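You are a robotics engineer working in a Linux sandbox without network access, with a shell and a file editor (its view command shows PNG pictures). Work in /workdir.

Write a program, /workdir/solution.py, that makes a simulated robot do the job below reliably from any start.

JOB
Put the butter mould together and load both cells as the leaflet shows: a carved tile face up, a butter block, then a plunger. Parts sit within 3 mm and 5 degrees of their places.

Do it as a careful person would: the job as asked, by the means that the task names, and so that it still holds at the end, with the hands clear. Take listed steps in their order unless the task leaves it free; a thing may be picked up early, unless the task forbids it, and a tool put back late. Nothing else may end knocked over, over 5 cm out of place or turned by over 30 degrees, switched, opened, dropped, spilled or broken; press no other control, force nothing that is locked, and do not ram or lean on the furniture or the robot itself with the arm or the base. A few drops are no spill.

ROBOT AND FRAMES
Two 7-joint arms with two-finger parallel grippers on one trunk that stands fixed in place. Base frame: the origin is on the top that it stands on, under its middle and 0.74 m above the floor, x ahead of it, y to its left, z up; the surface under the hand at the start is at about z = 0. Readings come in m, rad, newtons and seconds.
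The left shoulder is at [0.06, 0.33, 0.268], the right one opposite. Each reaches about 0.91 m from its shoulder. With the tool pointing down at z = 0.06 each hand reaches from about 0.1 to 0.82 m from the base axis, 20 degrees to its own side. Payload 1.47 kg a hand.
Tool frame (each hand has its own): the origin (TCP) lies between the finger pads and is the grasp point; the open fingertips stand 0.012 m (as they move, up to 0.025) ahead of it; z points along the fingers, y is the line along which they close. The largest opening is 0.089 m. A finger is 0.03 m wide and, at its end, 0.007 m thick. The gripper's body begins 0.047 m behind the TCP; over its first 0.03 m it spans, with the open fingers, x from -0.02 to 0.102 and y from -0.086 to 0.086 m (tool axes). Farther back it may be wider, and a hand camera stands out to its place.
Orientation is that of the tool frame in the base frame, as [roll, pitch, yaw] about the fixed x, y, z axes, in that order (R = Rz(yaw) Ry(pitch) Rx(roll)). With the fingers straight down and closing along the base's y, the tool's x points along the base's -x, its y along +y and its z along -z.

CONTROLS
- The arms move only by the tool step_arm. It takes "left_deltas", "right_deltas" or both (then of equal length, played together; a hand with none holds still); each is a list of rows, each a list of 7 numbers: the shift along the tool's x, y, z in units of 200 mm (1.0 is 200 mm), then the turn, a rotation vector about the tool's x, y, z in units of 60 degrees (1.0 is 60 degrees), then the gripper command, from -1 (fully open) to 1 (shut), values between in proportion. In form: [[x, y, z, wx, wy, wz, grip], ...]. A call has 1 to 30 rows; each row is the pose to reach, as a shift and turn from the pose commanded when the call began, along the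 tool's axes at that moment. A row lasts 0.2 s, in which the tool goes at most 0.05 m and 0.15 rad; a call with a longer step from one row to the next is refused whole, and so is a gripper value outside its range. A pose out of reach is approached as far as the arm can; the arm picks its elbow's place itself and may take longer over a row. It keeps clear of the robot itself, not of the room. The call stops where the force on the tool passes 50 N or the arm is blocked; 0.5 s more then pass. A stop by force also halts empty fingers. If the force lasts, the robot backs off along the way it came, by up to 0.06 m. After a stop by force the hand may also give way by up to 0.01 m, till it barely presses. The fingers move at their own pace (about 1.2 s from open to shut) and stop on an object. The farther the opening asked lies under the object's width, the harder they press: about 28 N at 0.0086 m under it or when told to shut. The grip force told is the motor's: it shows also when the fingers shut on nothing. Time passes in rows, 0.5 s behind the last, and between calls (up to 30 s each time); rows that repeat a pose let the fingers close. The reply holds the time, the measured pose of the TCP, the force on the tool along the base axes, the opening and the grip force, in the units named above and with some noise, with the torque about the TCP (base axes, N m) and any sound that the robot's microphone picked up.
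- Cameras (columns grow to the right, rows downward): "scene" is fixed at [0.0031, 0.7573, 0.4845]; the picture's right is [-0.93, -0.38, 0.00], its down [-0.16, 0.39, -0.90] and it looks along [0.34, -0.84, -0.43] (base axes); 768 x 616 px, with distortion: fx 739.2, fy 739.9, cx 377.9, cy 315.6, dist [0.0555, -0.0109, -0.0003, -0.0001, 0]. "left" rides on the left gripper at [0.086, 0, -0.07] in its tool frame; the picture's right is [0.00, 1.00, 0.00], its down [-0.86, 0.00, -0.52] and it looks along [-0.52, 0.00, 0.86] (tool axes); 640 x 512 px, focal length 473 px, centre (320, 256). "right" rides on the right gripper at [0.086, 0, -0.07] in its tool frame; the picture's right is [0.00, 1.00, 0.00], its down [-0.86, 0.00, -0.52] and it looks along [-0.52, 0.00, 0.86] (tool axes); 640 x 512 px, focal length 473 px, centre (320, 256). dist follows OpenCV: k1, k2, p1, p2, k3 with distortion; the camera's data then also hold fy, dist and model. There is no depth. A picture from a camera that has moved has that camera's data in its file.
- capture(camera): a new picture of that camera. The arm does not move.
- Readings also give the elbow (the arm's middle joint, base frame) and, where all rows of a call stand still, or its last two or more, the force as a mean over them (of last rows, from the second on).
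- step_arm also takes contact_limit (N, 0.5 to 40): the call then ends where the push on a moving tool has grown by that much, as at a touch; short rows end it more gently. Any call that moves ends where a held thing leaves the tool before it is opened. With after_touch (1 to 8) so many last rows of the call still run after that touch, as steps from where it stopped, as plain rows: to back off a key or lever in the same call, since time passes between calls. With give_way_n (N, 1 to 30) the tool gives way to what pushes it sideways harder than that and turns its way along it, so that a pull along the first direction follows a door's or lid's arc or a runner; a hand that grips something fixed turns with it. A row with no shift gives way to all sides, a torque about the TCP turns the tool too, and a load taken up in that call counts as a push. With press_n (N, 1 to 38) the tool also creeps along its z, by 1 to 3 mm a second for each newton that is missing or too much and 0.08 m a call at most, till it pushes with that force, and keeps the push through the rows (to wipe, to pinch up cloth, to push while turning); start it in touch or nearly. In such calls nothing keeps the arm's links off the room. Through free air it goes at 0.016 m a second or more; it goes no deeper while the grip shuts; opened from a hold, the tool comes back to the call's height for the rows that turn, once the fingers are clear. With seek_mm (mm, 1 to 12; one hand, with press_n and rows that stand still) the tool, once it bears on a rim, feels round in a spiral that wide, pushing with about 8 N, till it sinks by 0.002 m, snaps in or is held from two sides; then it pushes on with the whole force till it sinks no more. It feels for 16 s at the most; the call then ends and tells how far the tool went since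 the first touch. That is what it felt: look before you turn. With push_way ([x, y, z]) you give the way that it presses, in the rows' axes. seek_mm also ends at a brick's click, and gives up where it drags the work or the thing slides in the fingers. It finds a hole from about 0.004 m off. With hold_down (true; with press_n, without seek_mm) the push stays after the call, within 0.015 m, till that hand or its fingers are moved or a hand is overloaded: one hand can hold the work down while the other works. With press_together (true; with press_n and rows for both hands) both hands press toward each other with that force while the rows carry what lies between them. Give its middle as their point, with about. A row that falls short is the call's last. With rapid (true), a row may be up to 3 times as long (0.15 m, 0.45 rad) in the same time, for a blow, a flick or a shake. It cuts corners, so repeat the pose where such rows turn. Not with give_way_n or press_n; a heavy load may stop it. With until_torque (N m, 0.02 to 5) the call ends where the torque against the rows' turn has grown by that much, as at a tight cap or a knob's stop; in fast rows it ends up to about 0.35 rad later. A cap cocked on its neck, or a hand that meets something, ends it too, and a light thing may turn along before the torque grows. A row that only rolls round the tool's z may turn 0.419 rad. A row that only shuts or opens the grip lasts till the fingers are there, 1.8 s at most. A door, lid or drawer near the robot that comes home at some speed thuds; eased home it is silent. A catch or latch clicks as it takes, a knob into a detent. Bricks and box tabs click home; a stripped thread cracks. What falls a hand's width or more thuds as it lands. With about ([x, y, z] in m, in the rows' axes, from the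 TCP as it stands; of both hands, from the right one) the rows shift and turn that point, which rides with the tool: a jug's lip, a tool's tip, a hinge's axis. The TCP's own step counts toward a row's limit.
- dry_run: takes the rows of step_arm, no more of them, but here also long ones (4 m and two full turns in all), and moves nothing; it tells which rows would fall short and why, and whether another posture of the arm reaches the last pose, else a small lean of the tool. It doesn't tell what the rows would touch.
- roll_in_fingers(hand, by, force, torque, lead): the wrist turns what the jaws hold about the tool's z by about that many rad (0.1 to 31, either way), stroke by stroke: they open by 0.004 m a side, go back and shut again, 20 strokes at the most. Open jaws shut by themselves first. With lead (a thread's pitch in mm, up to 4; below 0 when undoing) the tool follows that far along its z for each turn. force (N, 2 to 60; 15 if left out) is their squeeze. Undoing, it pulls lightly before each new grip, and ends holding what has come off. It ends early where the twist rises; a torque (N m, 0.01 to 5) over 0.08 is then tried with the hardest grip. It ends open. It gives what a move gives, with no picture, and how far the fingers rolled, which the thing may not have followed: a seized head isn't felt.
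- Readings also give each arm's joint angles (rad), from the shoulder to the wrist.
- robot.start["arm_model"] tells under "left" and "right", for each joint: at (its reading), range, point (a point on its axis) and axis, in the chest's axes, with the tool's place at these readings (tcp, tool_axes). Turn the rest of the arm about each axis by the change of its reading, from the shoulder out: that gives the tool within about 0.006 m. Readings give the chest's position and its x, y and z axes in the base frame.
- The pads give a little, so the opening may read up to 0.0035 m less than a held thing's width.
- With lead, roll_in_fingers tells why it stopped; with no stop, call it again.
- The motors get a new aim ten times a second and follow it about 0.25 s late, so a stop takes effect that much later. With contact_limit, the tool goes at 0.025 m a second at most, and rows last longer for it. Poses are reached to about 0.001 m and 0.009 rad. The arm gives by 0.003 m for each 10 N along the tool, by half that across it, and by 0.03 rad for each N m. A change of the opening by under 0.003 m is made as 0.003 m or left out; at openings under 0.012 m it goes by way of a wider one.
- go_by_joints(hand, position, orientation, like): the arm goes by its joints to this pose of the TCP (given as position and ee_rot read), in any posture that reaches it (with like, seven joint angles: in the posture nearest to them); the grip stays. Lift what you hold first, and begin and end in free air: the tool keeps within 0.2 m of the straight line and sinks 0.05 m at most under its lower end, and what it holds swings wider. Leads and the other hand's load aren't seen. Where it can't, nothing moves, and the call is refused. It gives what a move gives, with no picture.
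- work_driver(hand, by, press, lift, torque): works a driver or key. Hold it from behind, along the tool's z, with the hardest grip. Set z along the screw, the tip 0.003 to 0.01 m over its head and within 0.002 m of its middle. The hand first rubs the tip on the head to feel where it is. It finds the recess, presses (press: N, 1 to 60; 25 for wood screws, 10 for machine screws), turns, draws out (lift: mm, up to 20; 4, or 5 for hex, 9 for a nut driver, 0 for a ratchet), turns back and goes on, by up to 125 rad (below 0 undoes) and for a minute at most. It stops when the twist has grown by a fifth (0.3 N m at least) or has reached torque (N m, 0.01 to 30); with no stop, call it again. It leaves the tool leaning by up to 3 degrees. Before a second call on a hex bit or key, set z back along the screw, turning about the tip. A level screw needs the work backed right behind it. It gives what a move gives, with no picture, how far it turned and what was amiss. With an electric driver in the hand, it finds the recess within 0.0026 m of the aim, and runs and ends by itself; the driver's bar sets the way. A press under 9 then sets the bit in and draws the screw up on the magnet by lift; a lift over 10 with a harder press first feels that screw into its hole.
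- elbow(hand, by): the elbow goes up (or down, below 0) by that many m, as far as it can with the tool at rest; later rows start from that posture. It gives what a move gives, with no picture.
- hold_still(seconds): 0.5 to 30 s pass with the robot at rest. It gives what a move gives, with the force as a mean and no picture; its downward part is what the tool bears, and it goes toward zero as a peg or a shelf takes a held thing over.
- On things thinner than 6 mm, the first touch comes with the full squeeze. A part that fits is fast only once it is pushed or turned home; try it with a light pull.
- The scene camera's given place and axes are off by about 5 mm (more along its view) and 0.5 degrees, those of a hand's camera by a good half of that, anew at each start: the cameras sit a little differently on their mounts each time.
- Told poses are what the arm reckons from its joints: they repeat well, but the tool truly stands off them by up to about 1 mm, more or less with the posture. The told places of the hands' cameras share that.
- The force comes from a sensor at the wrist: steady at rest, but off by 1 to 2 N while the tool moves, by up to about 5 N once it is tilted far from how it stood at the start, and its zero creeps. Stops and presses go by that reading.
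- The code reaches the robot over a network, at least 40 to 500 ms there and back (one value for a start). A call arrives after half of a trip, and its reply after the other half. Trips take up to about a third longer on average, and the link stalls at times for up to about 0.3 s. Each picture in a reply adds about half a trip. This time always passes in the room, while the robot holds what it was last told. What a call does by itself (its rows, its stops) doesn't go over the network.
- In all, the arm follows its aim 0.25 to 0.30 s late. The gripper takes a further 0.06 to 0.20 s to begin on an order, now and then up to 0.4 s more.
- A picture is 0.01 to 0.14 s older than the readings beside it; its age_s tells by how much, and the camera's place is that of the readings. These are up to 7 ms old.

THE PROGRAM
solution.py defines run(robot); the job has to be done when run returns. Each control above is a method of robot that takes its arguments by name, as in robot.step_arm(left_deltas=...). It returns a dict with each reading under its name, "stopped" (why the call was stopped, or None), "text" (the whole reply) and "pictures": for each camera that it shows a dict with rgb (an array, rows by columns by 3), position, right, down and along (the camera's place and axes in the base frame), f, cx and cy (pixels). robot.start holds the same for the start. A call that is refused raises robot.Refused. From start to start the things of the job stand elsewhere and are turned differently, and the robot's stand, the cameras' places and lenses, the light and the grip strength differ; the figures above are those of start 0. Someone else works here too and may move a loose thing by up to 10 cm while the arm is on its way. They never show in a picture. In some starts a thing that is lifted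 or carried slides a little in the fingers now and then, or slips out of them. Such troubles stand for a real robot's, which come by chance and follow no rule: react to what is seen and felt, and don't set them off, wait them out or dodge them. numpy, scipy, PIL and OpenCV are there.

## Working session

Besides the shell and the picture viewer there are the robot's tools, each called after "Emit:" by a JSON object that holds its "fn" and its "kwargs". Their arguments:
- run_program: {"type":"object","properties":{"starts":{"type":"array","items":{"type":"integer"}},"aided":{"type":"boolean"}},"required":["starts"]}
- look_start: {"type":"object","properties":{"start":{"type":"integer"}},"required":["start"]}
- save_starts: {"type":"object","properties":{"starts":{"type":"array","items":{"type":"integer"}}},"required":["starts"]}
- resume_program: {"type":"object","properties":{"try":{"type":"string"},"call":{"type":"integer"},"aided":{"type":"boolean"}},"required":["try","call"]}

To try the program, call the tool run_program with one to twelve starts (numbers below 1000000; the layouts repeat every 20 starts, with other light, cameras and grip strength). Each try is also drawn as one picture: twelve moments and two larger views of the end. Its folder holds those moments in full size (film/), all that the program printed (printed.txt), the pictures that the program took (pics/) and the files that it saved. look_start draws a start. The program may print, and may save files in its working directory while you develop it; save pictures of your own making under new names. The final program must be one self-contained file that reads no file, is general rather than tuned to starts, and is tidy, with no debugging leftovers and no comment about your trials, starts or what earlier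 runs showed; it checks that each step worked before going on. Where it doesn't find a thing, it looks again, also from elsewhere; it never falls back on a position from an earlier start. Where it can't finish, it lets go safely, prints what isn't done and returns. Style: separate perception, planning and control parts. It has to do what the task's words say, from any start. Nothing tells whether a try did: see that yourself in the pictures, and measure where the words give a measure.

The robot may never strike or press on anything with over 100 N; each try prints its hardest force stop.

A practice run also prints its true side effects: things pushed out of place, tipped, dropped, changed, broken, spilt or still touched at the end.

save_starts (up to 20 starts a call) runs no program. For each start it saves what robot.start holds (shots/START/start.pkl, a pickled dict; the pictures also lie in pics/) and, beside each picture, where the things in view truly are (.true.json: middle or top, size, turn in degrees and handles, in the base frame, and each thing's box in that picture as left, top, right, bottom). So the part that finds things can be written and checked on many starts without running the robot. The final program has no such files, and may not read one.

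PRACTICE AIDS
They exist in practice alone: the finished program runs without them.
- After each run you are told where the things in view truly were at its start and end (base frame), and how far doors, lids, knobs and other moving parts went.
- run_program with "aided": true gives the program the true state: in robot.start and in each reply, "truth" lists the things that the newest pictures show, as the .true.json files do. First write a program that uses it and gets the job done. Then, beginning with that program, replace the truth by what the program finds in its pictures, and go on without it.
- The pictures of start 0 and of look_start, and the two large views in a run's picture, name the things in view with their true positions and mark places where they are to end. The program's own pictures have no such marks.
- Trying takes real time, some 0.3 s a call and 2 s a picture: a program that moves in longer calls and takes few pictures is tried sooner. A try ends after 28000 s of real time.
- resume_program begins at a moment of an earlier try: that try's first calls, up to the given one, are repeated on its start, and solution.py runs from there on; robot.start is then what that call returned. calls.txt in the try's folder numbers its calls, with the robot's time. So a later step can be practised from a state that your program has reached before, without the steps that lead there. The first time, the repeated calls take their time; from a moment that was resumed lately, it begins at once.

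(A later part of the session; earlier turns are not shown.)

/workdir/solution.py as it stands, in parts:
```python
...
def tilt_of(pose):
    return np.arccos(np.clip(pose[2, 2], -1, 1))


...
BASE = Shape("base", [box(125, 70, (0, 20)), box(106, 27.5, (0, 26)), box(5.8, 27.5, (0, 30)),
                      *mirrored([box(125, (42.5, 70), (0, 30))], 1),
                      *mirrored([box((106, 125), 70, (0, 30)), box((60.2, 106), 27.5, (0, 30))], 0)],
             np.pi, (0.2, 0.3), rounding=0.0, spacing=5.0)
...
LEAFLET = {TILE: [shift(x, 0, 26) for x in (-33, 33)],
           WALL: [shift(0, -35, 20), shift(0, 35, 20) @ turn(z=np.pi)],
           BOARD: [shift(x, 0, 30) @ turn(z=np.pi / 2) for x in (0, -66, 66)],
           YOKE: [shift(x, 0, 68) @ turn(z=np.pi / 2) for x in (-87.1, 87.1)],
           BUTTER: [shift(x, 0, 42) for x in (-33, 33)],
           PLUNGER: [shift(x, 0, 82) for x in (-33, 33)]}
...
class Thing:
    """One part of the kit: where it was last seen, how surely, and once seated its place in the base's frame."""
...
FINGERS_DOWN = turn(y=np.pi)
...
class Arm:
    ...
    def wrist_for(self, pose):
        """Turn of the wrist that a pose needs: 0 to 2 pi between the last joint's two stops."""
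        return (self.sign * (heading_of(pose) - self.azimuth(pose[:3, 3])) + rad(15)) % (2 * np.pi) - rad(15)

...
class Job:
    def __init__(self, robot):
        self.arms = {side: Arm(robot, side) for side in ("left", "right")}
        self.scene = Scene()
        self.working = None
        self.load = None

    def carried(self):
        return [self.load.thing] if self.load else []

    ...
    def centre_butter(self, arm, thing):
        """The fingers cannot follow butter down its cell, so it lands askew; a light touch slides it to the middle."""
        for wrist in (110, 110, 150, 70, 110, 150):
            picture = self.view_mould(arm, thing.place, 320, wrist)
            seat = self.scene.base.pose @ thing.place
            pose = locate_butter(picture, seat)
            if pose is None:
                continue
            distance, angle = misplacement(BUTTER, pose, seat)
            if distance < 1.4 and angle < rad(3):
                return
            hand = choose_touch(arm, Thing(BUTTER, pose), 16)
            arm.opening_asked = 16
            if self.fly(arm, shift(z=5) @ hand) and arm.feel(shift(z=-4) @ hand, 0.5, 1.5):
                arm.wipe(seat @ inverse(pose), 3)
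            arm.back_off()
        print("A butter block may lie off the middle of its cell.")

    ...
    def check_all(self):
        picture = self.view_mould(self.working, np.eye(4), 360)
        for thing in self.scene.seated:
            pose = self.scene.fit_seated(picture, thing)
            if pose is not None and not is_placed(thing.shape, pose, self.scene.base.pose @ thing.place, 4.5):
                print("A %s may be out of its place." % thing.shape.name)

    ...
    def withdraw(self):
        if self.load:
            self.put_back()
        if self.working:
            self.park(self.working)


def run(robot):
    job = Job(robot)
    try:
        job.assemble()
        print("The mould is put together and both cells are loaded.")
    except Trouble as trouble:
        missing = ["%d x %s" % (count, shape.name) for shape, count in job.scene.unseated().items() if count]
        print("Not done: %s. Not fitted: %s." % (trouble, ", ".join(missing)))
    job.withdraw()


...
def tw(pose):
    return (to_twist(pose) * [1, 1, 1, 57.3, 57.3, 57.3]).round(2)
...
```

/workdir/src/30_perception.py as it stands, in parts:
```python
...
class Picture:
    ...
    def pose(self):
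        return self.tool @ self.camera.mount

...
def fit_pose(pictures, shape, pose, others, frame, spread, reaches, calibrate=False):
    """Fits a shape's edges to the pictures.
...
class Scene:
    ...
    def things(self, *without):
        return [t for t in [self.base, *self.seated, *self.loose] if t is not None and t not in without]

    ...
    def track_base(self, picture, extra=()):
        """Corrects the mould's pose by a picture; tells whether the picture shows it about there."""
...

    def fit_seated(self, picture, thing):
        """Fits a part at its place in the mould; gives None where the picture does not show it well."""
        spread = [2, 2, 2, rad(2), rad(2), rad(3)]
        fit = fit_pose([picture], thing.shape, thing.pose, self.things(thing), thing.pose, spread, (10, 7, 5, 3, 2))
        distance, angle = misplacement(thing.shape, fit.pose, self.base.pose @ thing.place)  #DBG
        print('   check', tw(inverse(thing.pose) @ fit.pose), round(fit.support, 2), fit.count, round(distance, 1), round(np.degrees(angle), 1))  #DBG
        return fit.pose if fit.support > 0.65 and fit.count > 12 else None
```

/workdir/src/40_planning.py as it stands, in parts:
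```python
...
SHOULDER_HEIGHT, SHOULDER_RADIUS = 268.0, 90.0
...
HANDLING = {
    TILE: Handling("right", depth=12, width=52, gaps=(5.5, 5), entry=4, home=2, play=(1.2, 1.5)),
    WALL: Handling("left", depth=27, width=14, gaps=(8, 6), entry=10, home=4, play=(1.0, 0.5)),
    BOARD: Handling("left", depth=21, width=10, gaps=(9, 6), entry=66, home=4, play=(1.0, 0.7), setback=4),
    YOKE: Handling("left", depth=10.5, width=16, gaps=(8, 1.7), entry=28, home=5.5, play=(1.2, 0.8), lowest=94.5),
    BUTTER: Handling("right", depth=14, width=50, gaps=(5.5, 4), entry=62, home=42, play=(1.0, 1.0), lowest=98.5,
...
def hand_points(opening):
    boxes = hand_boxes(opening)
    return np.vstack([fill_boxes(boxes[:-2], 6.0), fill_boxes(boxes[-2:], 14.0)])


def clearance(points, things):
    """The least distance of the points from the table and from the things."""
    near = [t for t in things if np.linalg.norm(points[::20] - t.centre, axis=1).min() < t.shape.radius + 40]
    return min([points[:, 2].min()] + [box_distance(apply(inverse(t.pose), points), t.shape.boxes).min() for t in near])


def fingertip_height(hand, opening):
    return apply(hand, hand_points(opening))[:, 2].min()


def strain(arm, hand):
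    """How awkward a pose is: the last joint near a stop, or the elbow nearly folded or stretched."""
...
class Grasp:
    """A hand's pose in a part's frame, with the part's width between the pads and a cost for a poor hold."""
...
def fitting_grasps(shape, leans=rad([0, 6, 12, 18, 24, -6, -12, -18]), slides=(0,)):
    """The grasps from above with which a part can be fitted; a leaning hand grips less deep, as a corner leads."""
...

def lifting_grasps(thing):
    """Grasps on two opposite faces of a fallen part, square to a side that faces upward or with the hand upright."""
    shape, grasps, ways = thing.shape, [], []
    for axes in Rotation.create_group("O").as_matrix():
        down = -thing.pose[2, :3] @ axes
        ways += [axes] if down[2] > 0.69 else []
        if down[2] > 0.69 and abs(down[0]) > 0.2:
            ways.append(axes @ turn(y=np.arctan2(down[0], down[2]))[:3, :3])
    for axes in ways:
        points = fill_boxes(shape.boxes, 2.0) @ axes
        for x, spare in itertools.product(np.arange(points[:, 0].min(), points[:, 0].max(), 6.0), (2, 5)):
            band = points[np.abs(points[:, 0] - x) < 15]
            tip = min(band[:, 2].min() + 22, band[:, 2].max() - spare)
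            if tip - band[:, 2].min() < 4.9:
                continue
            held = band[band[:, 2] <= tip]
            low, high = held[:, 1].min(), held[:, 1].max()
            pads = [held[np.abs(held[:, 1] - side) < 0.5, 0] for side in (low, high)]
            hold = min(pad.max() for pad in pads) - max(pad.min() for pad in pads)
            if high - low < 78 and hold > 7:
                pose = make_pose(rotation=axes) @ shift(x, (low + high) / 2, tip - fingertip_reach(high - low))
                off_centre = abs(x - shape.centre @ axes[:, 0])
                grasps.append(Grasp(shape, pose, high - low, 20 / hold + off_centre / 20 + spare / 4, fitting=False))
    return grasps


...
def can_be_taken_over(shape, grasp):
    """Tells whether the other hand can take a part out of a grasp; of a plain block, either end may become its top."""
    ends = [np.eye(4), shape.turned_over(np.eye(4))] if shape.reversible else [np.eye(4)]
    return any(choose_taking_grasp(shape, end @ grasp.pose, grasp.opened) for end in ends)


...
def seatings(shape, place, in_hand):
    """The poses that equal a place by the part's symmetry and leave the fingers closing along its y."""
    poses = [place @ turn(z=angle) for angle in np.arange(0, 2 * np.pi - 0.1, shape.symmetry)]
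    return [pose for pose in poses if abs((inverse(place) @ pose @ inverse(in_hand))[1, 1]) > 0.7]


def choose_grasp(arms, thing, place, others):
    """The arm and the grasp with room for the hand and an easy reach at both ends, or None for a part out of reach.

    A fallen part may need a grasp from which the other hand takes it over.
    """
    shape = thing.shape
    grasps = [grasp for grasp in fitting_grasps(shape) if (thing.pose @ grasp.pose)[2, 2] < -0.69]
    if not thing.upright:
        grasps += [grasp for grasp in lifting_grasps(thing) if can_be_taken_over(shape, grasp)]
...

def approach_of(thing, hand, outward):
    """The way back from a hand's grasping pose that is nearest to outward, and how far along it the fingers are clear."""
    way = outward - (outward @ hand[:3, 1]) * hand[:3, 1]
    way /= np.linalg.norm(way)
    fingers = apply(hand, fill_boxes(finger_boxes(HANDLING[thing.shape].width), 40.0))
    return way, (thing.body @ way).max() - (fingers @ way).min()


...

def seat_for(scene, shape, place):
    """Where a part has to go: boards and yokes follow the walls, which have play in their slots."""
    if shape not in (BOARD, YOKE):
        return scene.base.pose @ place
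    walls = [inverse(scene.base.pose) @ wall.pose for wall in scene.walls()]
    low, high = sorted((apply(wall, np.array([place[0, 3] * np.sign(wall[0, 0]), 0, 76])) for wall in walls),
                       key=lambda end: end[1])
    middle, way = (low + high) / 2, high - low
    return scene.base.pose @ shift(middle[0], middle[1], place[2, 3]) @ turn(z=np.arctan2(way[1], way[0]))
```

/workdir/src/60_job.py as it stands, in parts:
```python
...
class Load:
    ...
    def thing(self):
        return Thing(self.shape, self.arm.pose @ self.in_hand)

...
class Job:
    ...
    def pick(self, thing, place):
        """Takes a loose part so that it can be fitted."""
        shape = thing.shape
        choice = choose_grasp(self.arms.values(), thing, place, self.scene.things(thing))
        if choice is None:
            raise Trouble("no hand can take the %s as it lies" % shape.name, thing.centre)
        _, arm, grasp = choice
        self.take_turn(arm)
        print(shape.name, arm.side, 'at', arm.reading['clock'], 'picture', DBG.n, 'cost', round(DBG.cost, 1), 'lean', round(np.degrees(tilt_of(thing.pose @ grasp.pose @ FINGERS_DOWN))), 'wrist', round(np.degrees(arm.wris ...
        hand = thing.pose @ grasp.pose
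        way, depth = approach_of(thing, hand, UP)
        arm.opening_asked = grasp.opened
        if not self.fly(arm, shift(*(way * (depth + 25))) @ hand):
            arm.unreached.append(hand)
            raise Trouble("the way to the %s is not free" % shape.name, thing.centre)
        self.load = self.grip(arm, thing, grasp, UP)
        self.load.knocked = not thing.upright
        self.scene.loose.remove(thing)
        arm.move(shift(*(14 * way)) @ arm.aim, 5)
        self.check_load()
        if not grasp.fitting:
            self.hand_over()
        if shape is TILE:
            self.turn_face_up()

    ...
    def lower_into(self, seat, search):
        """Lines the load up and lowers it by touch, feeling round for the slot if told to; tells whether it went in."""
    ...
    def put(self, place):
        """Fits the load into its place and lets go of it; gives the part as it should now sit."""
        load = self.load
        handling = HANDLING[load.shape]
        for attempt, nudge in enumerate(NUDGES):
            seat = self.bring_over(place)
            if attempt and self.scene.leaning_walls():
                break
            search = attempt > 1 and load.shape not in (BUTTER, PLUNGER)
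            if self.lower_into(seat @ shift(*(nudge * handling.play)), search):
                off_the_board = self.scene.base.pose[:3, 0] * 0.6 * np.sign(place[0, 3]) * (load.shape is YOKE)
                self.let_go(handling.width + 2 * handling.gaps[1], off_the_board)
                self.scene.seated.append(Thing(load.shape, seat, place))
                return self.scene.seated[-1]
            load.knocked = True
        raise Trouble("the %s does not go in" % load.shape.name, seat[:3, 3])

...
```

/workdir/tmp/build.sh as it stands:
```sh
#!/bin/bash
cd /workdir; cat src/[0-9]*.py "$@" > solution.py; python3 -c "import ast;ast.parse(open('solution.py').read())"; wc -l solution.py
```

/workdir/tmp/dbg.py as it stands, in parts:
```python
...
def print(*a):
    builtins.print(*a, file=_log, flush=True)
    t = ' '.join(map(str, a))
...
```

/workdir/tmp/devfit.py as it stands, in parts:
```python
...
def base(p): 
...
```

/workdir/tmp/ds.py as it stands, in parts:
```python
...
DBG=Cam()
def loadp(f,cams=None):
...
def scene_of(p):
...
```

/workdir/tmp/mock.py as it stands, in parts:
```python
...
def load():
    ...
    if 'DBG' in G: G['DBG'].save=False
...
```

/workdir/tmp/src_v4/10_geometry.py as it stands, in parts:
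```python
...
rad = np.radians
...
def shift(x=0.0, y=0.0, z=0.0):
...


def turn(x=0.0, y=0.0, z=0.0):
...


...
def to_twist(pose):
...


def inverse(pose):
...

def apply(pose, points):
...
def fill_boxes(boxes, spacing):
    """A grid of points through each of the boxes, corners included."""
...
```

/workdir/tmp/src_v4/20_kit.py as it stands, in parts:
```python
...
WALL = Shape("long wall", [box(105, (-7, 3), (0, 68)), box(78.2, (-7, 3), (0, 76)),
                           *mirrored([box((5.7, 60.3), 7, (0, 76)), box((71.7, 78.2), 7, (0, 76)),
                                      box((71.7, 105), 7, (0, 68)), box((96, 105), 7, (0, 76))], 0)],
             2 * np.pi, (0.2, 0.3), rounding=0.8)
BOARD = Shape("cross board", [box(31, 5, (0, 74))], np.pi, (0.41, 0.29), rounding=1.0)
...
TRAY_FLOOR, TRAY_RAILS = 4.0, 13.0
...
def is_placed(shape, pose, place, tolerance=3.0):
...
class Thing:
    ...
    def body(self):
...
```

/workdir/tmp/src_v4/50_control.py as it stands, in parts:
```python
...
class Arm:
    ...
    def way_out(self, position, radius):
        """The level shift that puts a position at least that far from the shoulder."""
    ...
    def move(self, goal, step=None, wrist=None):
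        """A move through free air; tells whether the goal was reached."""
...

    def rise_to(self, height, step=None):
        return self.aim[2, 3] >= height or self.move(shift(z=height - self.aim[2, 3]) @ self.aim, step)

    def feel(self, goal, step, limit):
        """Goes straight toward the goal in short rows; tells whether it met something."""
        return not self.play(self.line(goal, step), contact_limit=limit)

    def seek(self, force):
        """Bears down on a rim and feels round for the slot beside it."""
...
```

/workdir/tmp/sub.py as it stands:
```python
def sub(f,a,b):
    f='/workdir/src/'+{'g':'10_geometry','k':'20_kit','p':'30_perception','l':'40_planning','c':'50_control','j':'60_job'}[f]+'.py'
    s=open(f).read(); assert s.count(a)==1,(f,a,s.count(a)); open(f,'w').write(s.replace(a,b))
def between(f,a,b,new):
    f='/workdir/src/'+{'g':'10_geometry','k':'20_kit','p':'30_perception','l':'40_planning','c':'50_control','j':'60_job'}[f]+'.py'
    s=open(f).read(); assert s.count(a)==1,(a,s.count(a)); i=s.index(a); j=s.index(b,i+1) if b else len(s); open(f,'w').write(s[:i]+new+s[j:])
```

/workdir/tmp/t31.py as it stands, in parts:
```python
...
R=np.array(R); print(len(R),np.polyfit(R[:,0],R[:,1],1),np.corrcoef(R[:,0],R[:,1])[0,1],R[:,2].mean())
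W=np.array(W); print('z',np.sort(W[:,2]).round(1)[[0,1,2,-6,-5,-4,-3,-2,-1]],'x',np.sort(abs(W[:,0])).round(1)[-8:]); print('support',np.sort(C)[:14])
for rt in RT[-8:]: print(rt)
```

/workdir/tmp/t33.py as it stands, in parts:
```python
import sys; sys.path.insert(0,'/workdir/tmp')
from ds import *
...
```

```bash
cd /workdir; sed -i 's/^W=np.array(W); print/print(R.round(2).tolist()); W=np.array(W); print/' tmp/t31.py; python3 tmp/t31.py; python3 tmp/t30.py | tail -32
```

```text
31 [-0.0054506  -0.00248986] -0.054630964786976204 45.28548387096774
[[0.73, -0.0, 46.25], [-0.8, 0.03, 50.8], [-0.59, -0.05, 46.05], [-1.7, 0.19, 45.0], [0.74, -0.02, 44.35], [0.84, 0.22, 45.35], [0.72, -0.04, 46.05], [1.15, -0.09, 47.95], [0.4, 0.04, 46.2], [-0.66, 0.06, 43.9], [-0.04, 0.06, 37.6], [-1.17, -0.05, 45.2], [-0.96, 0.05, 46.3], [0.58, 0.0, 44.6], [1.15, -0.15, 44.85], [-0.91, 0.06, 45.3], [-1.16, -0.11, 44.8], [-0.6, -0.11, 39.0], [-0.97, 0.01, 44.3], [-0.26, -0.04, 45.85], [-0.58, 0.0, 45.6], [0.28, -0.09, 45.7], [0.91, -0.04, 45.7], [-0.11, -0.08, 46.7], [-0.75, 0.07, 45.1], [-0.88, 0.08, 46.6], [-1.83, -0.14, 45.0], [-0.46, -0.02, 45.7], [1.48, 0.04, 47.45], [0.29, 0.14, 44.6], [-0.73, -0.05, 46.0]]
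z [-1.7 -1.1 -0.8  0.6  0.8  0.8  0.9  3.7  3.8] x [2.9 2.9 2.9 3.8 4.2 5.1 5.2 5.3]
support [0.52 0.73 0.91 0.91 0.92 0.93 0.93 0.93 0.93 0.93 0.93 0.93 0.94 0.95]
[('carv', np.float64(-0.1)), ('carv', np.float64(-0.07)), ('butt', np.float64(0.82)), ('butt', np.float64(0.59)), ('plun', np.float64(-0.05)), ('plun', np.float64(0.04))]
[('carv', np.float64(-0.76)), ('carv', np.float64(-0.74)), ('carv', np.float64(-0.8)), ('butt', np.float64(0.08)), ('butt', np.float64(0.34)), ('plun', np.float64(-0.64)), ('plun', np.float64(-0.57))]
[('carv', np.float64(-0.2)), ('carv', np.float64(-0.19)), ('carv', np.float64(-0.14)), ('butt', np.float64(0.19)), ('butt', np.float64(0.61)), ('plun', np.float64(-0.07)), ('plun', np.float64(-0.07))]
[('carv', np.float64(-0.63)), ('carv', np.float64(-0.66)), ('butt', np.float64(0.17)), ('butt', np.float64(0.25)), ('plun', np.float64(-0.38)), ('plun', np.float64(-0.17))]
[('carv', np.float64(-0.41)), ('carv', np.float64(-0.44)), ('carv', np.float64(-0.42)), ('butt', np.float64(0.24))]
[('carv', np.float64(0.63)), ('carv', np.float64(0.62))]
[('carv', np.float64(0.14)), ('carv', np.float64(0.23)), ('butt', np.float64(-0.81)), ('butt', np.float64(-0.71)), ('plun', np.float64(0.18)), ('plun', np.float64(0.16))]
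[('carv', np.float64(-0.17)), ('carv', np.float64(-0.22)), ('butt', np.float64(0.87)), ('butt', np.float64(0.52)), ('plun', np.float64(-0.28)), ('plun', np.float64(-0.19))]
030_start166 [-1.91 -0.24 -1.97  0.01 -0.11  0.43] hand +0.9 n=3 seek y=+2.5 | hand +0.7 n=3 seek y=+4.3
030_start168 [ 0.97 -1.09  1.15 -0.08 -0.33  0.33] hand +0.8 n=3 seek y=+1.0 | hand +0.7 n=1 down y=+0.6
030_start170 [ 1.34 -1.04 -0.41 -0.02  0.2  -0.37] hand +1.2 n=4 seek y=+1.6 | hand +1.2 n=3 seek y=+4.5
030_start172 [-1.31 -1.14 -1.07 -0.01  0.23 -0.32] hand +0.5 n=1 down y=+0.5 | hand +0.4 n=1 down y=-0.4
030_start174 [-1.5   2.32  3.83 -0.09 -0.05  0.27] hand -0.6 n=1 down y=-0.4 | hand -0.8 n=1 down y=-0.5
030_start175 [ 0.32 -2.74 -2.58 -0.3  -0.14  0.14] 
030_start178 [0.27 0.89 1.16 0.46 0.3  0.24] hand +0.1 n=1 down y=-0.0 | hand +0.0 n=1 down y=-0.3
032_start220 [ 1.46  0.51  1.09 -0.17 -0.19  0.31] hand -1.4 n=2 down y=-0.0 | hand -1.3 n=1 down y=+0.0
032_start221 [ 0.23 -0.55 -0.73 -0.11 -0.07 -0.06] hand -1.0 n=1 down y=-0.3 | hand -1.1 n=1 down y=-0.1
032_start222 [-1.07  2.6   0.98  0.04 -0.25  0.09] hand +0.7 n=1 down y=+0.6 | hand +0.6 n=1 down y=+0.4
032_start223 [-0.01 -3.4  -4.2   0.12  0.08 -0.07] hand +1.5 n=3 seek y=+1.4 | hand +1.4 n=1 down y=+0.2
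032_start224 [-0.61  0.94  2.66 -0.17 -0.23  0.09] hand -1.1 n=5 seek y=-1.9 | hand -1.1 n=3 seek y=-2.2
032_start226 [ 0.95  2.5  -1.92  0.28 -0.26 -0.12] hand -1.3 n=3 seek y=-1.0 | hand -1.4 n=3 seek y=-2.4
032_start227 [-2.53 -1.22 -2.61  0.27  0.05  0.05] hand -0.6 n=1 down y=+0.5 | hand -0.6 n=1 down y=-0.3
032_start228 [ 1.92 -0.48 -2.84  0.15 -0.33  0.15] hand -0.9 n=2 down y=-0.8 | hand -1.2 n=3 seek y=-3.4
032_start229 [-2.15  0.05 -3.73 -0.15  0.3   0.05] hand -0.2 n=1 down y=-0.1 | hand -0.3 n=2 down y=-1.1
032_start232 [-1.13  0.53 -1.91  0.1  -0.19  0.19] hand -0.7 n=3 down y=-0.1 | hand -0.6 n=4 seek y=-0.0
032_start233 [-0.29 -1.78  3.19 -0.31  0.19  0.01] hand +0.3 n=2 down y=+0.7 | hand +0.2 n=1 down y=-0.3
032_start235 [ 0.41  2.35 -3.23 -0.12  0.22 -0.03] hand +1.0 n=1 down y=+0.4 | hand +1.1 n=1 down y=-0.1
035_start245 [-1.89  0.2  -1.39  0.13 -0.2   0.39] hand -0.2 n=1 down y=-0.8 | hand -0.2 n=3 seek y=-0.6
035_start250 [-1.    4.6   4.96 -0.13  0.02 -0.24] hand -0.7 n=3 seek y=-1.9 | hand -0.8 n=3 seek y=-2.1
035_start251 [ 0.78  0.38  1.34 -0.21 -0.24 -0.09] hand -0.8 n=1 down y=+0.1 | hand -0.9 n=1 down y=-0.7
035_start254 [ 0.39  1.74 -2.64  0.27  0.16  0.15] hand -2.0 n=1 down y=-0.5 | hand -1.9 n=2 down y=+0.0
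035_start256 [-3.26 -0.69 -7.15 -0.07 -0.11 -0.02] hand -0.5 n=3 seek y=-0.7 | hand -0.5 n=3 seek y=-0.4
035_start257 [-1.23  1.39  0.44 -0.06  0.1  -0.03] hand +1.6 n=4 seek y=+2.1
035_start258 [-0.32 -0.4  -0.62 -0.1   0.19 -0.02] hand +0.3 n=1 down y=-0.1 | hand +0.3 n=1 down y=-0.1
035_start259 [ 1.04  2.71 -0.1  -0.02 -0.03  0.14] hand -0.7 n=1 down y=+0.1 | hand -0.8 n=1 down y=+0.1
69 [0.86756736 0.0451684 ] 0.6078825746061645
[[1.3, 3.2], [-0.7, -0.8], [-1.7, -2.4], [0.9, 2.5], [0.7, 4.4], [0.8, 1.0], [1.2, 1.6], [1.2, 4.5], [1.5, 1.4], [-1.1, -1.9], [-1.1, -2.2], [-1.3, -1.0], [-1.4, -2.4], [-1.2, -3.4], [-0.6, -0.0], [-0.2, -0.6], [-0.7, -1.8], [-0.8, -2.1], [-0.5, -0.7], [-0.5, -0.4], [1.6, 2.1]]
0 0.5 17 0.35294117647058826
0.5 1 31 0.2903225806451613
1 3 21 0.6666666666666666
```

```bash
cd /workdir; cat > tmp/t34.py <<'E'
import glob,pickle,re,sys,numpy as np
NUD=[(0, 0), (0, 0), (1, 0), (0, 0.9), (-1, 0), (0, -0.9), (0, 0), (1.8, 0), (0, 1.6), (-1.8, 0), (0, -1.6)]
vec=lambda l,k=1:np.array(l.split('[')[k].split(']')[0].split(),float)
for name,play in (('long wall left',.5),('cross board left',.7)):
  R=[]
  for r in sorted(glob.glob('runs/03[25]_*')+glob.glob('runs/02[5-9]_*')+glob.glob('runs/030_*')):
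    try: L=open(r+'/log.txt').read().split('\n')
    except: continue
    eps=[];cur=None
    for l in L:
        if ' left at ' in l or ' right at ' in l:
            cur=None
            if l.startswith(name) and l.endswith('True'): cur=dict(n=int(l.split('picture')[1].split()[0]),y=[],down=[],end=None,shut=None); eps.append(cur)
        elif cur is not None:
            if l.strip().startswith('held') and l.strip().endswith('*'): cur['y'].append(vec(l)[1])
            if l.startswith('   shut'): cur['shut']=vec(l,2); cur['f']=vec(l,1)
            if 'down to' in l: cur['down'].append(vec(l)); cur['end']=('down',vec(l))
            if 'sought to' in l: cur['end']=('seek',vec(l))
    for e in eps:
        if not e['end'] or e['end'][1][2]>4: continue
        for k in (3,4):
            d=pickle.load(open(f"{r}/p{e['n']+k:03d}.pkl",'rb'))
            if d.get('load'): break
        else: continue
        s=np.sign(d['load'][1][1,1]); y=(e['end'][1][1]+NUD[len(e['down'])-1][1]*play)*s
        R.append((e['y'][0],e['shut'][1],e['y'][0]+e['shut'][1],e['down'][0][1]*s,y,len(e['down']),e['end'][0]=='seek',int(r[-3:])))
  R=np.array(R); np.set_printoptions(suppress=True,linewidth=200)
  print(name,len(R)); 
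  if 'wall' in name: print(R[np.argsort(R[:,2])].round(1))
  print(np.linalg.lstsq(np.c_[R[:,:2],np.ones(len(R))],R[:,4],rcond=None)[0],[np.corrcoef(R[:,k],R[:,4])[0,1].round(2) for k in (0,1,2)])
  for lo,hi in((0,.5),(.5,1),(1,1.5),(1.5,5)): m=(abs(R[:,2])>=lo)&(abs(R[:,2])<hi); print(lo,hi,m.sum(),(R[m,5]>1).mean(),(R[m,6]).mean())
E
python3 tmp/t34.py
```

```text
long wall left 71
[[ -2.   -0.9  -2.8  -0.5  -0.5   1.    0.  254. ]
 [ -1.8  -0.2  -2.    0.    0.    2.    0.  254. ]
 [ -1.3  -0.5  -1.8   0.    0.    1.    0.  220. ]
 [ -1.3  -0.4  -1.7  -0.3  -0.3   1.    0.  153. ]
 [ -1.4  -0.3  -1.7  -0.3  -0.4   2.    0.  153. ]
 [ -1.7   0.   -1.7   0.2  -2.4   4.    1.  164. ]
 [ -1.2  -0.3  -1.5   0.   -2.4   3.    1.  226. ]
 [ -1.2  -0.2  -1.5  -0.2  -0.    2.    0.  220. ]
 [ -1.1  -0.2  -1.4  -0.   -1.9   5.    1.  224. ]
 [ -1.   -0.2  -1.2  -0.1  -3.4   3.    1.  228. ]
 [ -1.1   0.2  -0.9  -0.1  -0.1   1.    0.  221. ]
 [ -0.4  -0.4  -0.8  -0.6  -0.6   1.    0.  142. ]
 [ -0.6  -0.2  -0.8   0.2  -0.1   3.    0.  232. ]
 [ -0.9   0.2  -0.7   0.2  -2.2   3.    1.  224. ]
 [ -1.2   0.6  -0.7   0.4  -1.    3.    1.  226. ]
 [ -1.    0.3  -0.7  -0.3  -0.3   1.    0.  221. ]
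 [ -1.    0.3  -0.6  -0.6  -0.8   2.    0.  228. ]
 [ -0.6  -0.   -0.6   0.4   0.4   1.    0.  163. ]
 [ -0.8   0.2  -0.6  -0.5  -0.5   1.    0.  174. ]
 [ -0.8   0.2  -0.6   0.1   0.1   1.    0.  251. ]
 [ -0.7   0.2  -0.6   0.2  -2.1   3.    1.  250. ]
 [ -0.9   0.4  -0.6  -0.7  -0.7   1.    0.  251. ]
 [ -0.6   0.1  -0.5   0.5   0.5   1.    0.  227. ]
 [ -0.3  -0.3  -0.5  -0.6  -1.1   2.    0.  229. ]
 [ -0.5  -0.   -0.5  -0.4  -0.7   3.    1.  256. ]
 [ -0.3  -0.2  -0.5  -0.2  -0.3   2.    0.  164. ]
 [ -0.4  -0.   -0.4  -0.4  -1.1   3.    1.  256. ]
 [ -0.8   0.5  -0.3   0.4  -0.8   3.    1.  162. ]
 [ -0.6   0.3  -0.3  -0.2  -0.    4.    1.  232. ]
 [ -0.8   0.4  -0.3   0.1   0.1   1.    0.  259. ]
 [ -0.7   0.4  -0.3   0.1   0.1   1.    0.  259. ]
 [  0.3  -0.6  -0.3  -0.1  -0.1   1.    0.  258. ]
 [ -0.3   0.   -0.3  -1.6  -1.6   1.    0.  149. ]
 [ -0.4   0.1  -0.3   0.3  -0.4   3.    1.  256. ]
 [ -0.6   0.3  -0.2  -0.2  -0.2   1.    0.  163. ]
 [  0.7  -0.8  -0.2   0.7   1.    3.    1.  168. ]
 [  0.2  -0.4  -0.2  -0.3  -0.3   1.    0.  233. ]
 [  0.   -0.2  -0.1  -0.3  -0.3   1.    0.  178. ]
 [ -0.6   0.6  -0.   -0.4  -0.4   1.    0.  174. ]
 [  0.3  -0.3  -0.   -0.1  -0.1   1.    0.  258. ]
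 [ -0.2   0.2   0.   -0.   -0.    1.    0.  229. ]
 [ -0.1   0.1   0.   -0.5  -0.6   3.    1.  245. ]
 [  0.6  -0.6   0.    0.4   0.4   1.    0.  222. ]
 [ -0.2   0.2   0.1  -0.5  -0.5   1.    0.  149. ]
 [  0.2  -0.    0.1  -0.   -0.    1.    0.  178. ]
 [ -0.6   0.8   0.2   0.2  -1.8   3.    1.  250. ]
 [  0.7  -0.4   0.2  -0.2  -0.2   1.    0.  147. ]
 [ -0.6   0.9   0.3  -0.3  -0.3   1.    0.  227. ]
 [ -0.2   0.5   0.3  -0.8  -0.8   1.    0.  245. ]
 [  1.   -0.6   0.4  -0.4  -0.4   1.    0.  121. ]
 [  0.3   0.3   0.6   0.4   0.7   2.    0.  233. ]
 [  0.7  -0.    0.6   0.6   0.6   1.    0.  222. ]
 [  0.8  -0.1   0.7  -0.2  -0.2   1.    0.  165. ]
 [  1.3  -0.6   0.7  -0.    4.5   3.    1.  170. ]
 [  1.1  -0.4   0.7   0.4   3.2   3.    1.  157. ]
 [  0.8   0.1   0.8   0.1   0.1   1.    0.  160. ]
 [  0.4   0.5   0.9  -0.4  -0.4   1.    0.  172. ]
 [  0.8   0.1   0.9   0.6   4.4   3.    1.  166. ]
 [  1.1  -0.2   1.   -0.1  -0.1   1.    0.  235. ]
 [  1.    0.    1.    0.4   0.4   1.    0.  235. ]
 [  0.5   0.7   1.2   0.5   0.5   1.    0.  172. ]
 [  0.7   0.5   1.2   0.6   0.6   1.    0.  168. ]
 [  0.7   0.6   1.3   0.2   0.2   1.    0.  160. ]
 [  0.9   0.5   1.4  -0.4  -0.4   1.    0.  165. ]
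 [  1.4   0.    1.4   0.4   1.4   3.    1.  223. ]
 [  0.9   0.6   1.5  -0.   -0.    1.    0.  121. ]
 [  1.4   0.1   1.5   0.2   0.2   1.    0.  223. ]
 [  0.9   0.8   1.7  -0.4   2.5   3.    1.  166. ]
 [  1.7   0.3   2.    0.2   2.4   3.    1.  257. ]
 [  1.3   0.9   2.2  -0.    1.6   4.    1.  170. ]
 [  1.7   1.1   2.8  -0.    2.1   4.    1.  257. ]]
[ 0.91731989 -0.13151722  0.04558123] [np.float64(0.62), np.float64(0.04), np.float64(0.55)]
0 0.5 24 0.2916666666666667 0.2916666666666667
0.5 1 25 0.48 0.28
1 1.5 10 0.4 0.3
1.5 5 12 0.6666666666666666 0.5
cross board left 92
[0.52805555 0.10978163 0.03289244] [np.float64(0.56), np.float64(0.01), np.float64(0.54)]
0 0.5 30 0.2 0.1
0.5 1 32 0.21875 0.125
1 1.5 25 0.36 0.28
1.5 5 5 0.6 0.2
```

```bash
cd /workdir; grep -n "butter block\|short\|untwist\|Trying\|LOST\|fallen \[" runs/035_start256/log.txt | cut -c1-230 | head -50; cat runs/03[25]_*/log.txt | grep " at .* picture" | awk '{for(i=1;i<=NF;i++) if($i=="r") print $(i+1)}' | sort -n | head -30 | tr '\n' ' '; cat runs/03[25]_*/log.txt | grep -c LOST; grep -c LOST runs/032_*/log.txt
```

```text
12:LOST carved tile [ 312. -261.  102.] 42.2 93.0
14:Trying again: the carved tile slipped out of the fingers
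21:fallen [('tile', [415, -386, 11], 0, 0.97), ('tile', [316, -257, 38], 3, 0.89)]
56:untwist [-2.363  1.203  2.379  2.379 -0.717  1.773 -1.648]
115:Trying again: the long wall does not sit in its place
220:butter block right at 179.9 picture 73 cost 0.2 lean 0 wrist 159 r 386 width 50 True
229:butter block right at 590.0 picture 76 cost 1.2 lean 12 wrist 183 r 197 width 50 True
233:FAKE drop butter block 0.6 [ 246. -269.  145.] picture 78 610.5
234:LOST butter block [ 245. -269.  145.] 46.5 613.2
236:Trying again: the butter block slipped out of the fingers
239:fallen [('lock', [214, -292, 24], 90, 0.92)]
240:butter block right at 625.6 picture 82 cost 30.9 lean 0 wrist -13 r 159 width 50.0 False
242:Trying again: the hand did not reach the butter block
243:untwist [ 0.948 -1.368 -0.712  3.042 -0.703  1.445 -2.751]
244:short right [ 233. -282.  280.] [ -0.59   0.05 109.5   -0.    -0.     0.  ] [1.485, -1.773, -0.801, 2.887, -0.859, 1.948, -2.344]
245:short right [ 233. -282.  280.] [ -0.55  -0.03 109.4   -0.    -0.     0.  ] [1.484, -1.773, -0.801, 2.887, -0.857, 1.948, -2.344]
246:short right [ 233. -282.  210.] [-0.08  0.06 39.4   0.    0.   -0.  ] [1.484, -1.773, -0.801, 2.887, -0.857, 1.948, -2.344]
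247:short right [ 233. -282.  210.] [-0.08  0.06 39.4   0.    0.   -0.  ] [1.484, -1.773, -0.801, 2.887, -0.857, 1.948, -2.344]
250:fallen [('lock', [214, -292, 24], 90, 0.96)]
251:untwist [ 0.998 -1.452 -0.745  2.602 -0.335  1.531 -0.922]
253:butter block right at 667.2 picture 87 cost 34.9 lean 0 wrist -13 r 159 width 50.0 False
255:Trying again: the hand did not reach the butter block
256:untwist [ 0.937 -1.358 -0.707  3.042 -0.695  1.438 -2.759]
257:short right [ 233. -283.  280.] [ -0.57   0.64 109.6    0.    -0.     0.  ] [1.473, -1.763, -0.799, 2.889, -0.852, 1.937, -2.351]
258:short right [ 233. -283.  280.] [ -0.52   0.55 109.6    0.    -0.     0.  ] [1.471, -1.761, -0.801, 2.889, -0.852, 1.937, -2.351]
259:short right [ 232. -282.  210.] [-0.03  0.07 39.6  -0.    0.    0.  ] [1.471, -1.763, -0.801, 2.889, -0.852, 1.937, -2.351]
260:short right [ 232. -282.  210.] [-0.03  0.07 39.6  -0.    0.    0.  ] [1.471, -1.763, -0.801, 2.889, -0.852, 1.937, -2.351]
263:fallen [('lock', [214, -292, 24], 90, 0.98)]
264:butter block left at 558.9 picture 92 cost 37.1 lean 0 wrist 103 r 641 width 50.0 False
266:Trying again: the hand did not reach the butter block
267:short left [ 232. -283.  230.] [-0.02  0.64 77.2  -0.   -0.    0.  ] [0.969, 0.691, 0.475, 1.351, -0.321, 1.176, -1.18]
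268:short left [ 232. -283.  230.] [-0.14  0.23 75.4  -0.   -0.    0.  ] [0.969, 0.689, 0.475, 1.349, -0.319, 1.18, -1.18]
269:untwist [ 1.045 -1.428 -0.759  2.34  -0.845  2.002 -1.449]
273:fallen [('lock', [214, -292, 25], 89, 0.98)]
274:butter block right at 735.7 picture 97 cost 37.4 lean 1 wrist 164 r 158 width 50.0 False
276:Trying again: the hand did not reach the butter block
277:untwist [ 1.134 -1.768 -0.806  3.053 -0.808  1.848  0.581]
281:fallen [('lock', [214, -292, 24], 89, 0.98)]
282:butter block right at 765.4 picture 102 cost 38.5 lean 1 wrist -13 r 159 width 50.0 False
284:Trying again: the hand did not reach the butter block
285:untwist [ 0.937 -1.344 -0.702  3.04  -0.688  1.431 -2.761]
286:short right [ 233. -282.  280.] [ -0.57  -0.48 110.1   -0.    -0.     0.  ] [1.491, -1.78, -0.806, 2.885, -0.86, 1.957, -2.337]
287:short right [ 233. -282.  280.] [ -0.57  -0.48 110.1   -0.    -0.     0.  ] [1.491, -1.778, -0.806, 2.883, -0.86, 1.957, -2.337]
288:short right [ 233. -283.  210.] [-0.19  0.03 40.1   0.   -0.    0.  ] [1.491, -1.778, -0.806, 2.883, -0.86, 1.957, -2.337]
289:short right [ 233. -283.  210.] [-0.19  0.03 40.1   0.   -0.    0.  ] [1.491, -1.778, -0.806, 2.883, -0.86, 1.957, -2.337]
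292:fallen [('lock', [214, -292, 24], 90, 0.95)]
293:untwist [ 1.004 -1.459 -0.747  2.604 -0.34   1.532 -0.916]
295:butter block right at 807.0 picture 107 cost 39.2 lean 0 wrist 256 r 159 width 40.00000000000001 False
297:Trying again: the hand did not reach the butter block
298:untwist [ 1.182 -1.789 -0.929  3.063 -0.939  1.838  2.201]
126 130 133 140 151 152 154 156 156 157 157 158 158 159 159 159 159 159 159 161 162 163 164 164 167 170 171 171 173 176 19
runs/032_start220/log.txt:0
runs/032_start221/log.txt:0
runs/032_start222/log.txt:2
runs/032_start223/log.txt:0
runs/032_start224/log.txt:0
runs/032_start226/log.txt:1
runs/032_start227/log.txt:0
runs/032_start228/log.txt:0
runs/032_start229/log.txt:0
runs/032_start232/log.txt:0
runs/032_start233/log.txt:0
runs/032_start235/log.txt:0
```

```bash
cd /workdir; cp -r src tmp/src_v5; cat > tmp/e2.py <<'E'
import sys; sys.path.insert(0,'/workdir/tmp')
from sub import *
sub('l','entry=10, home=4, play=(1.0, 0.5)','entry=10, home=2.5, play=(1.0, 0.5)')
sub('l','''        if down[2] > 0.69 and abs(down[0]) > 0.2:
            ways.append(axes @ turn(y=np.arctan2(down[0], down[2]))[:3, :3])
''','XX') if False else None
between('l','def lifting_grasps(thing):','        points = fill_boxes(shape.boxes, 2.0) @ axes','''def lifting_grasps(thing):
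    """Grasps on two opposite faces of a fallen part: square to a side that faces upward, upright or leaning."""
    shape, grasps, ways = thing.shape, [], []
    for axes in Rotation.create_group("O").as_matrix():
        down = -thing.pose[2, :3] @ axes
        if down[2] > 0.69:
            upright = np.arctan2(down[0], down[2])
            leans = [0, *(upright + lean for lean in rad([0, 20, -20]) if abs(upright + lean) > 0.2)]
            ways += [(axes @ turn(y=lean)[:3, :3], lean) for lean in leans]
    for axes, lean in ways:
''')
sub('l','''                off_centre = abs(x - shape.centre @ axes[:, 0])
                grasps.append(Grasp(shape, pose, high - low, 20 / hold + off_centre / 20 + spare / 4, fitting=False))
''','''                cost = 20 / hold + abs(x - shape.centre @ axes[:, 0]) / 20 + spare / 4 + 3 * abs(lean)
                grasps.append(Grasp(shape, pose, high - low, cost, fitting=False))
''')
between('l','def choose_grasp(arms','def approach_of(','''def grasp_cost(arm, arms, thing, grasp, place):
    """How awkward a grasp is for an arm, here and at the part's place; grasps like ones that failed cost more."""
    shape, hand = thing.shape, thing.pose @ grasp.pose
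    points = apply(hand, hand_points(grasp.opened))
    cost = strain(arm, hand) + grasp.cost + 12 * (arm.side != HANDLING[shape].side)
    if grasp.fitting:
        cost += min(strain(arm, pose @ grasp.pose) for pose in seatings(shape, place, inverse(grasp.pose)))
    else:
        tips = fingertip_height(hand, grasp.width)
        cost += 6 + 2 * max(0, thing.body[:, 2].min() + 1 - tips) + 0.4 * max(0, TRAY_RAILS - tips)
    for other in arms:
        distance = np.linalg.norm(points[:, :2] - other.shoulder, axis=1).min()
        cost += max(0, SHOULDER_RADIUS + 40 * (other is not arm) - distance) / 5
    cost += 8 * sum(abs(hand[:3, 1] @ tried[:3, 1]) > 0.9 and np.linalg.norm(hand[:2, 3] - tried[:2, 3]) < 20
                    and hand[2, 3] < tried[2, 3] + 2 for tried in arm.touched)
    return cost + 4 * sum(np.linalg.norm(to_twist(inverse(tried) @ hand) / [20, 20, 20, 0.1, 0.1, 0.1]) < 1.4
                          for tried in arm.unreached)


def choose_grasp(arms, thing, place, others):
    """The arm and the grasp with room for the hand and an easy reach at both ends, or None for a part out of reach.

    A fallen part may need a grasp from which the other hand takes it over.
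    """
    grasps = fitting_grasps(thing.shape) + ([] if thing.upright else lifting_grasps(thing))
    options = [(grasp_cost(arm, arms, thing, grasp, place), arm, grasp)
               for arm, grasp in itertools.product(arms, grasps)
               if not grasp.fitting or (thing.pose @ grasp.pose)[2, 2] < -0.69]
    choice, least = None, np.inf
    for cost, arm, grasp in sorted(options, key=lambda option: option[0]):
        if cost < min(least, 60) and (grasp.fitting or can_be_taken_over(thing.shape, grasp)):
            room = clearance(apply(thing.pose @ grasp.pose, hand_points(grasp.opened)), others)
            cost += 1.5 * max(0, 4 - room) + 3 * max(0, -room)
            if cost < least:
                choice, least = (arm, grasp), cost
    DBG.cost = min(least, 99)  #DBG
    return choice


''')
sub('j','        _, arm, grasp = choice\n','        arm, grasp = choice\n')
sub('l','''def seat_for(scene, shape, place):''','''def aim_for(shape, seat, in_hand, nudge):
    """Where to aim a held part. Of a tall one only the top is seen; its foot lies nearer to the hand's middle."""
    aside = 0.4 * in_hand[1, 3] * in_hand[1, 1] if shape in (WALL, BOARD) else 0
    return seat @ shift(*(nudge * HANDLING[shape].play + [0, aside]))


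def seat_for(scene, shape, place):''')
sub('j','self.lower_into(seat @ shift(*(nudge * handling.play)), search)','self.lower_into(aim_for(load.shape, seat, load.in_hand, nudge), search)')
between('c','    def rise_to(self','    def feel(self','''    def rise_to(self, height, step=None):
        """Goes up to that height, straight or, where the arm cannot do so close to its shoulder, slanting outward."""
        if self.aim[2, 3] >= height or self.move(shift(z=height - self.aim[2, 3]) @ self.aim, step):
            return True
        slant = shift(*self.way_out(self.aim[:3, 3], 300), height - self.aim[2, 3])
        return self.aim[2, 3] > 150 and self.move(slant @ self.aim, step)

''')
between('p','    def fit_seated(self','        distance, angle = mis','''    def fit_seated(self, picture, thing):
        """Fits a part at its place in the mould; gives None where the picture does not show it well.

        A wall may also ride on the base's rim with one end.
        """
        spread, others = [2, 2, 2, rad(2), rad(2), rad(3)], self.things(thing)
        starts = [thing.pose]
        if thing.shape is WALL:
            starts += [thing.pose @ shift(4 * end, 0, 5) @ turn(y=-rad(2.7) * end) for end in (1, -1)]
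        fits = [fit_pose([picture], thing.shape, start, others, start, spread, (10, 7, 5, 3, 2)) for start in starts]
        fit = max(fits, key=lambda each: each.support + 0.1 * (each is fits[0]))
''')
E
python3 tmp/e2.py; tmp/build.sh tmp/dbg.py
cat > tmp/t35.py <<'E'
import sys; sys.path.insert(0,'/workdir/tmp')
from ds import *
import builtins
from multiprocessing import Pool
def one(r):
    out=[]; lines=[]
    import ds; ds.print=lambda *a:lines.append(a)
    seen=0
    for f in sorted(glob.glob(r+'/p*.pkl'))[20:75]:
        d=pickle.load(open(f,'rb'))
        st=[n for n,p,s in d['things'] if s]
        if d['tag']=='check' and st and st[-1]=='long wall':
            p=loadp(f); s=scene_of(p); s.track_base(p); t=s.seated[-1]; pose=s.fit_seated(p,t)
            out.append((f[-7:-4],lines[-1][2:], None if pose is None else bool(is_placed(WALL,pose,s.base.pose@t.place))))
    return r,out
if __name__=='__main__':
    with Pool(2) as P:
        for r,out in P.map(one,sorted(glob.glob('runs/03[25]_*'))): print(r[-3:],' | '.join(f"{n} {' '.join(map(str,l))} {ok}" for n,l,ok in out))
E
python3 tmp/t35.py
```

```text
1860 solution.py
220 029 0.99 127 0.5 0.1 True | 033 1.0 125 0.5 0.2 True
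221 028 0.98 125 0.3 0.3 True | 032 0.98 125 1.4 0.1 True
222 035 0.97 122 1.0 0.3 True | 039 0.93 120 0.1 0.1 True
223 030 0.98 129 1.3 0.1 True | 034 0.98 127 0.1 0.1 True
224 032 0.94 114 0.9 0.3 True | 038 0.91 124 1.5 0.1 True
226 031 0.98 125 0.8 0.1 True | 043 0.97 126 1.6 0.1 True
227 028 0.95 128 0.9 0.2 True | 032 0.98 125 0.2 0.1 True
228 034 0.96 127 0.6 0.2 True | 040 0.93 127 0.2 0.3 True
229 028 0.98 126 1.4 0.2 True | 033 0.98 125 0.5 0.1 True
232 030 0.98 127 0.7 0.1 True | 037 1.0 125 1.6 0.1 True
233 034 0.99 122 0.2 0.1 True | 038 0.99 118 0.8 0.1 True
235 033 0.98 122 0.9 0.2 True | 037 0.99 120 0.6 0.1 True
245 030 0.99 127 0.3 0.4 True | 036 0.99 126 1.3 0.1 True
250 037 0.98 120 1.3 0.2 True | 043 0.93 118 0.2 0.2 True
251 043 1.0 119 0.4 0.3 True | 053 1.0 125 0.2 0.1 True
254 028 0.98 127 1.4 0.3 True | 033 0.98 125 0.2 0.2 True
256 038 1.0 127 0.5 0.3 True | 044 0.99 124 5.1 2.5 False | 053 1.0 127 1.5 0.2 True
257 031 0.93 120 0.4 0.2 True | 043 0.9 121 7.0 2.6 False
258 033 0.99 127 0.5 0.1 True | 037 0.99 125 1.1 0.2 True
259 034 1.0 121 1.3 0.2 True | 038 0.99 120 1.0 0.2 True
```

```bash
cd /workdir; cat > tmp/t36.py <<'E'
import os,sys,pickle,glob,time,re
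os.makedirs('/tmp/mock',exist_ok=True); os.chdir('/tmp/mock')
exec(open('/workdir/solution.py').read()); import builtins
S=pickle.load(open('/workdir/shots/0/start.pkl','rb'))
class R: start=S
SH={s.name:s for s in [BASE,*LEAFLET]}
for r in sorted(glob.glob('/workdir/runs/03[25]_*')):
    done=0
    for l in open(r+'/log.txt'):
        if ' picture ' in l and l.strip().endswith('False') and done<2:
            done+=1
            n=int(l.split('picture')[1].split()[0]); name=re.split(' (left|right) at',l)[0]
            d=pickle.load(open(f'{r}/p{n+1:03d}.pkl','rb'))
            T=[Thing(SH[a],p) for a,p,s in d['things']]
            c=[t for t in T if t.shape.name==name and not t.upright]
            if not c: continue
            t=c[0]; j=Job(R); t0=time.time()
            ch=choose_grasp(j.arms.values(),t,T[0].pose@LEAFLET[t.shape][0],[o for o in T if o is not t])
            arm,g=ch; hand=t.pose@g.pose
            builtins.print(r[-3:],l.strip()[:110].split(' at ')[0],l.strip().split('picture')[1],'=>',arm.side,'cost',round(DBG.cost,1),'lean',round(np.degrees(tilt_of(hand@FINGERS_DOWN))),'wrist',round(np.degrees(arm.wrist_for(hand))),'strain',round(strain(arm,hand),1),g.width,g.fitting,'tips',round(fingertip_height(hand,g.width),1),round(time.time()-t0,1),'s')
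E
python3 tmp/t36.py
```

```text
245 cross board left  56 cost 14.7 lean 8 wrist 177 r 215 width 62.0 False => left cost 14.3 lean 20 wrist 177 strain 0.2 62.0 False tips 6.3 0.1 s
256 butter block right  82 cost 30.9 lean 0 wrist -13 r 159 width 50.0 False => right cost 13.7 lean 20 wrist 243 strain 2.7 40.00000000000001 False tips 18.7 0.4 s
256 butter block right  87 cost 34.9 lean 0 wrist -13 r 159 width 50.0 False => right cost 13.8 lean 20 wrist 243 strain 2.7 40.00000000000001 False tips 18.4 0.4 s
```

```bash
cd /workdir; cat > tmp/e3.py <<'E'
import sys; sys.path.insert(0,'/workdir/tmp')
from sub import *
sub('j','''        self.load = None

    def carried''','''        self.load = None
        self.doubts = []

    def carried''')
sub('j','''        print("A butter block may lie off the middle of its cell.")''','''        self.doubts.append("A butter block may lie off the middle of its cell.")''')
sub('j','''                print("A %s may be out of its place." % thing.shape.name)''','''                self.doubts.append("A %s may be out of its place." % thing.shape.name)''')
sub('j','''        print("The mould is put together and both cells are loaded.")''','''        print(" ".join(job.doubts) or "The mould is put together and both cells are loaded.")''')
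sub('j','''", ".join(missing)))
    job.withdraw()''','''", ".join(missing)))
    finally:
        job.withdraw()''')
E
python3 tmp/e3.py
cat > tmp/final.sh <<'E'
#!/bin/bash
cd /workdir; cat src/[0-9]*.py | grep -v '#DBG$' > solution.py; python3 -c "import ast;ast.parse(open('solution.py').read())"; wc -l solution.py
grep -n "DBG\|tw(" solution.py; awk 'length>120{print NR": "length": "$0}' solution.py; python3 -m pyflakes solution.py
E
chmod +x tmp/final.sh; tmp/final.sh; grep -l "may lie\|may be out" runs/03*/log.txt; grep -n "print" solution.py
```

```text
1792 solution.py
856: 123:         for point, rotation in zip(self.points, Rotation.from_rotvec((joints - self.at)[:, None] * self.axes).as_matrix()):
949: 124:         pose = fingertips @ hand_pose((handling.setback + slide, 0, 0), 0, lean) @ shift(z=-fingertip_reach(handling.width))
1053: 122:     """The way back from a hand's grasping pose that is nearest to outward, and how far along it the fingers are clear."""
1064: 122:         hand = thing.pose @ hand_pose((0, 0, 0), quarter_turns * np.pi / 2, lean) @ shift(z=10 - fingertip_reach(opening))
1595: 121:         fit = fit_held(picture, load.shape, load.in_hand, self.scene.things(), load.knocked and load.shape is not BUTTER)
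runs/030_start163/log.txt
1155:            print("Refused:", refusal)
1748:            print("Trying again:", trouble)
1787:        print(" ".join(job.doubts) or "The mould is put together and both cells are loaded.")
1790:        print("Not done: %s. Not fitted: %s." % (trouble, ", ".join(missing)))
python3.13: No module named pyflakes
```

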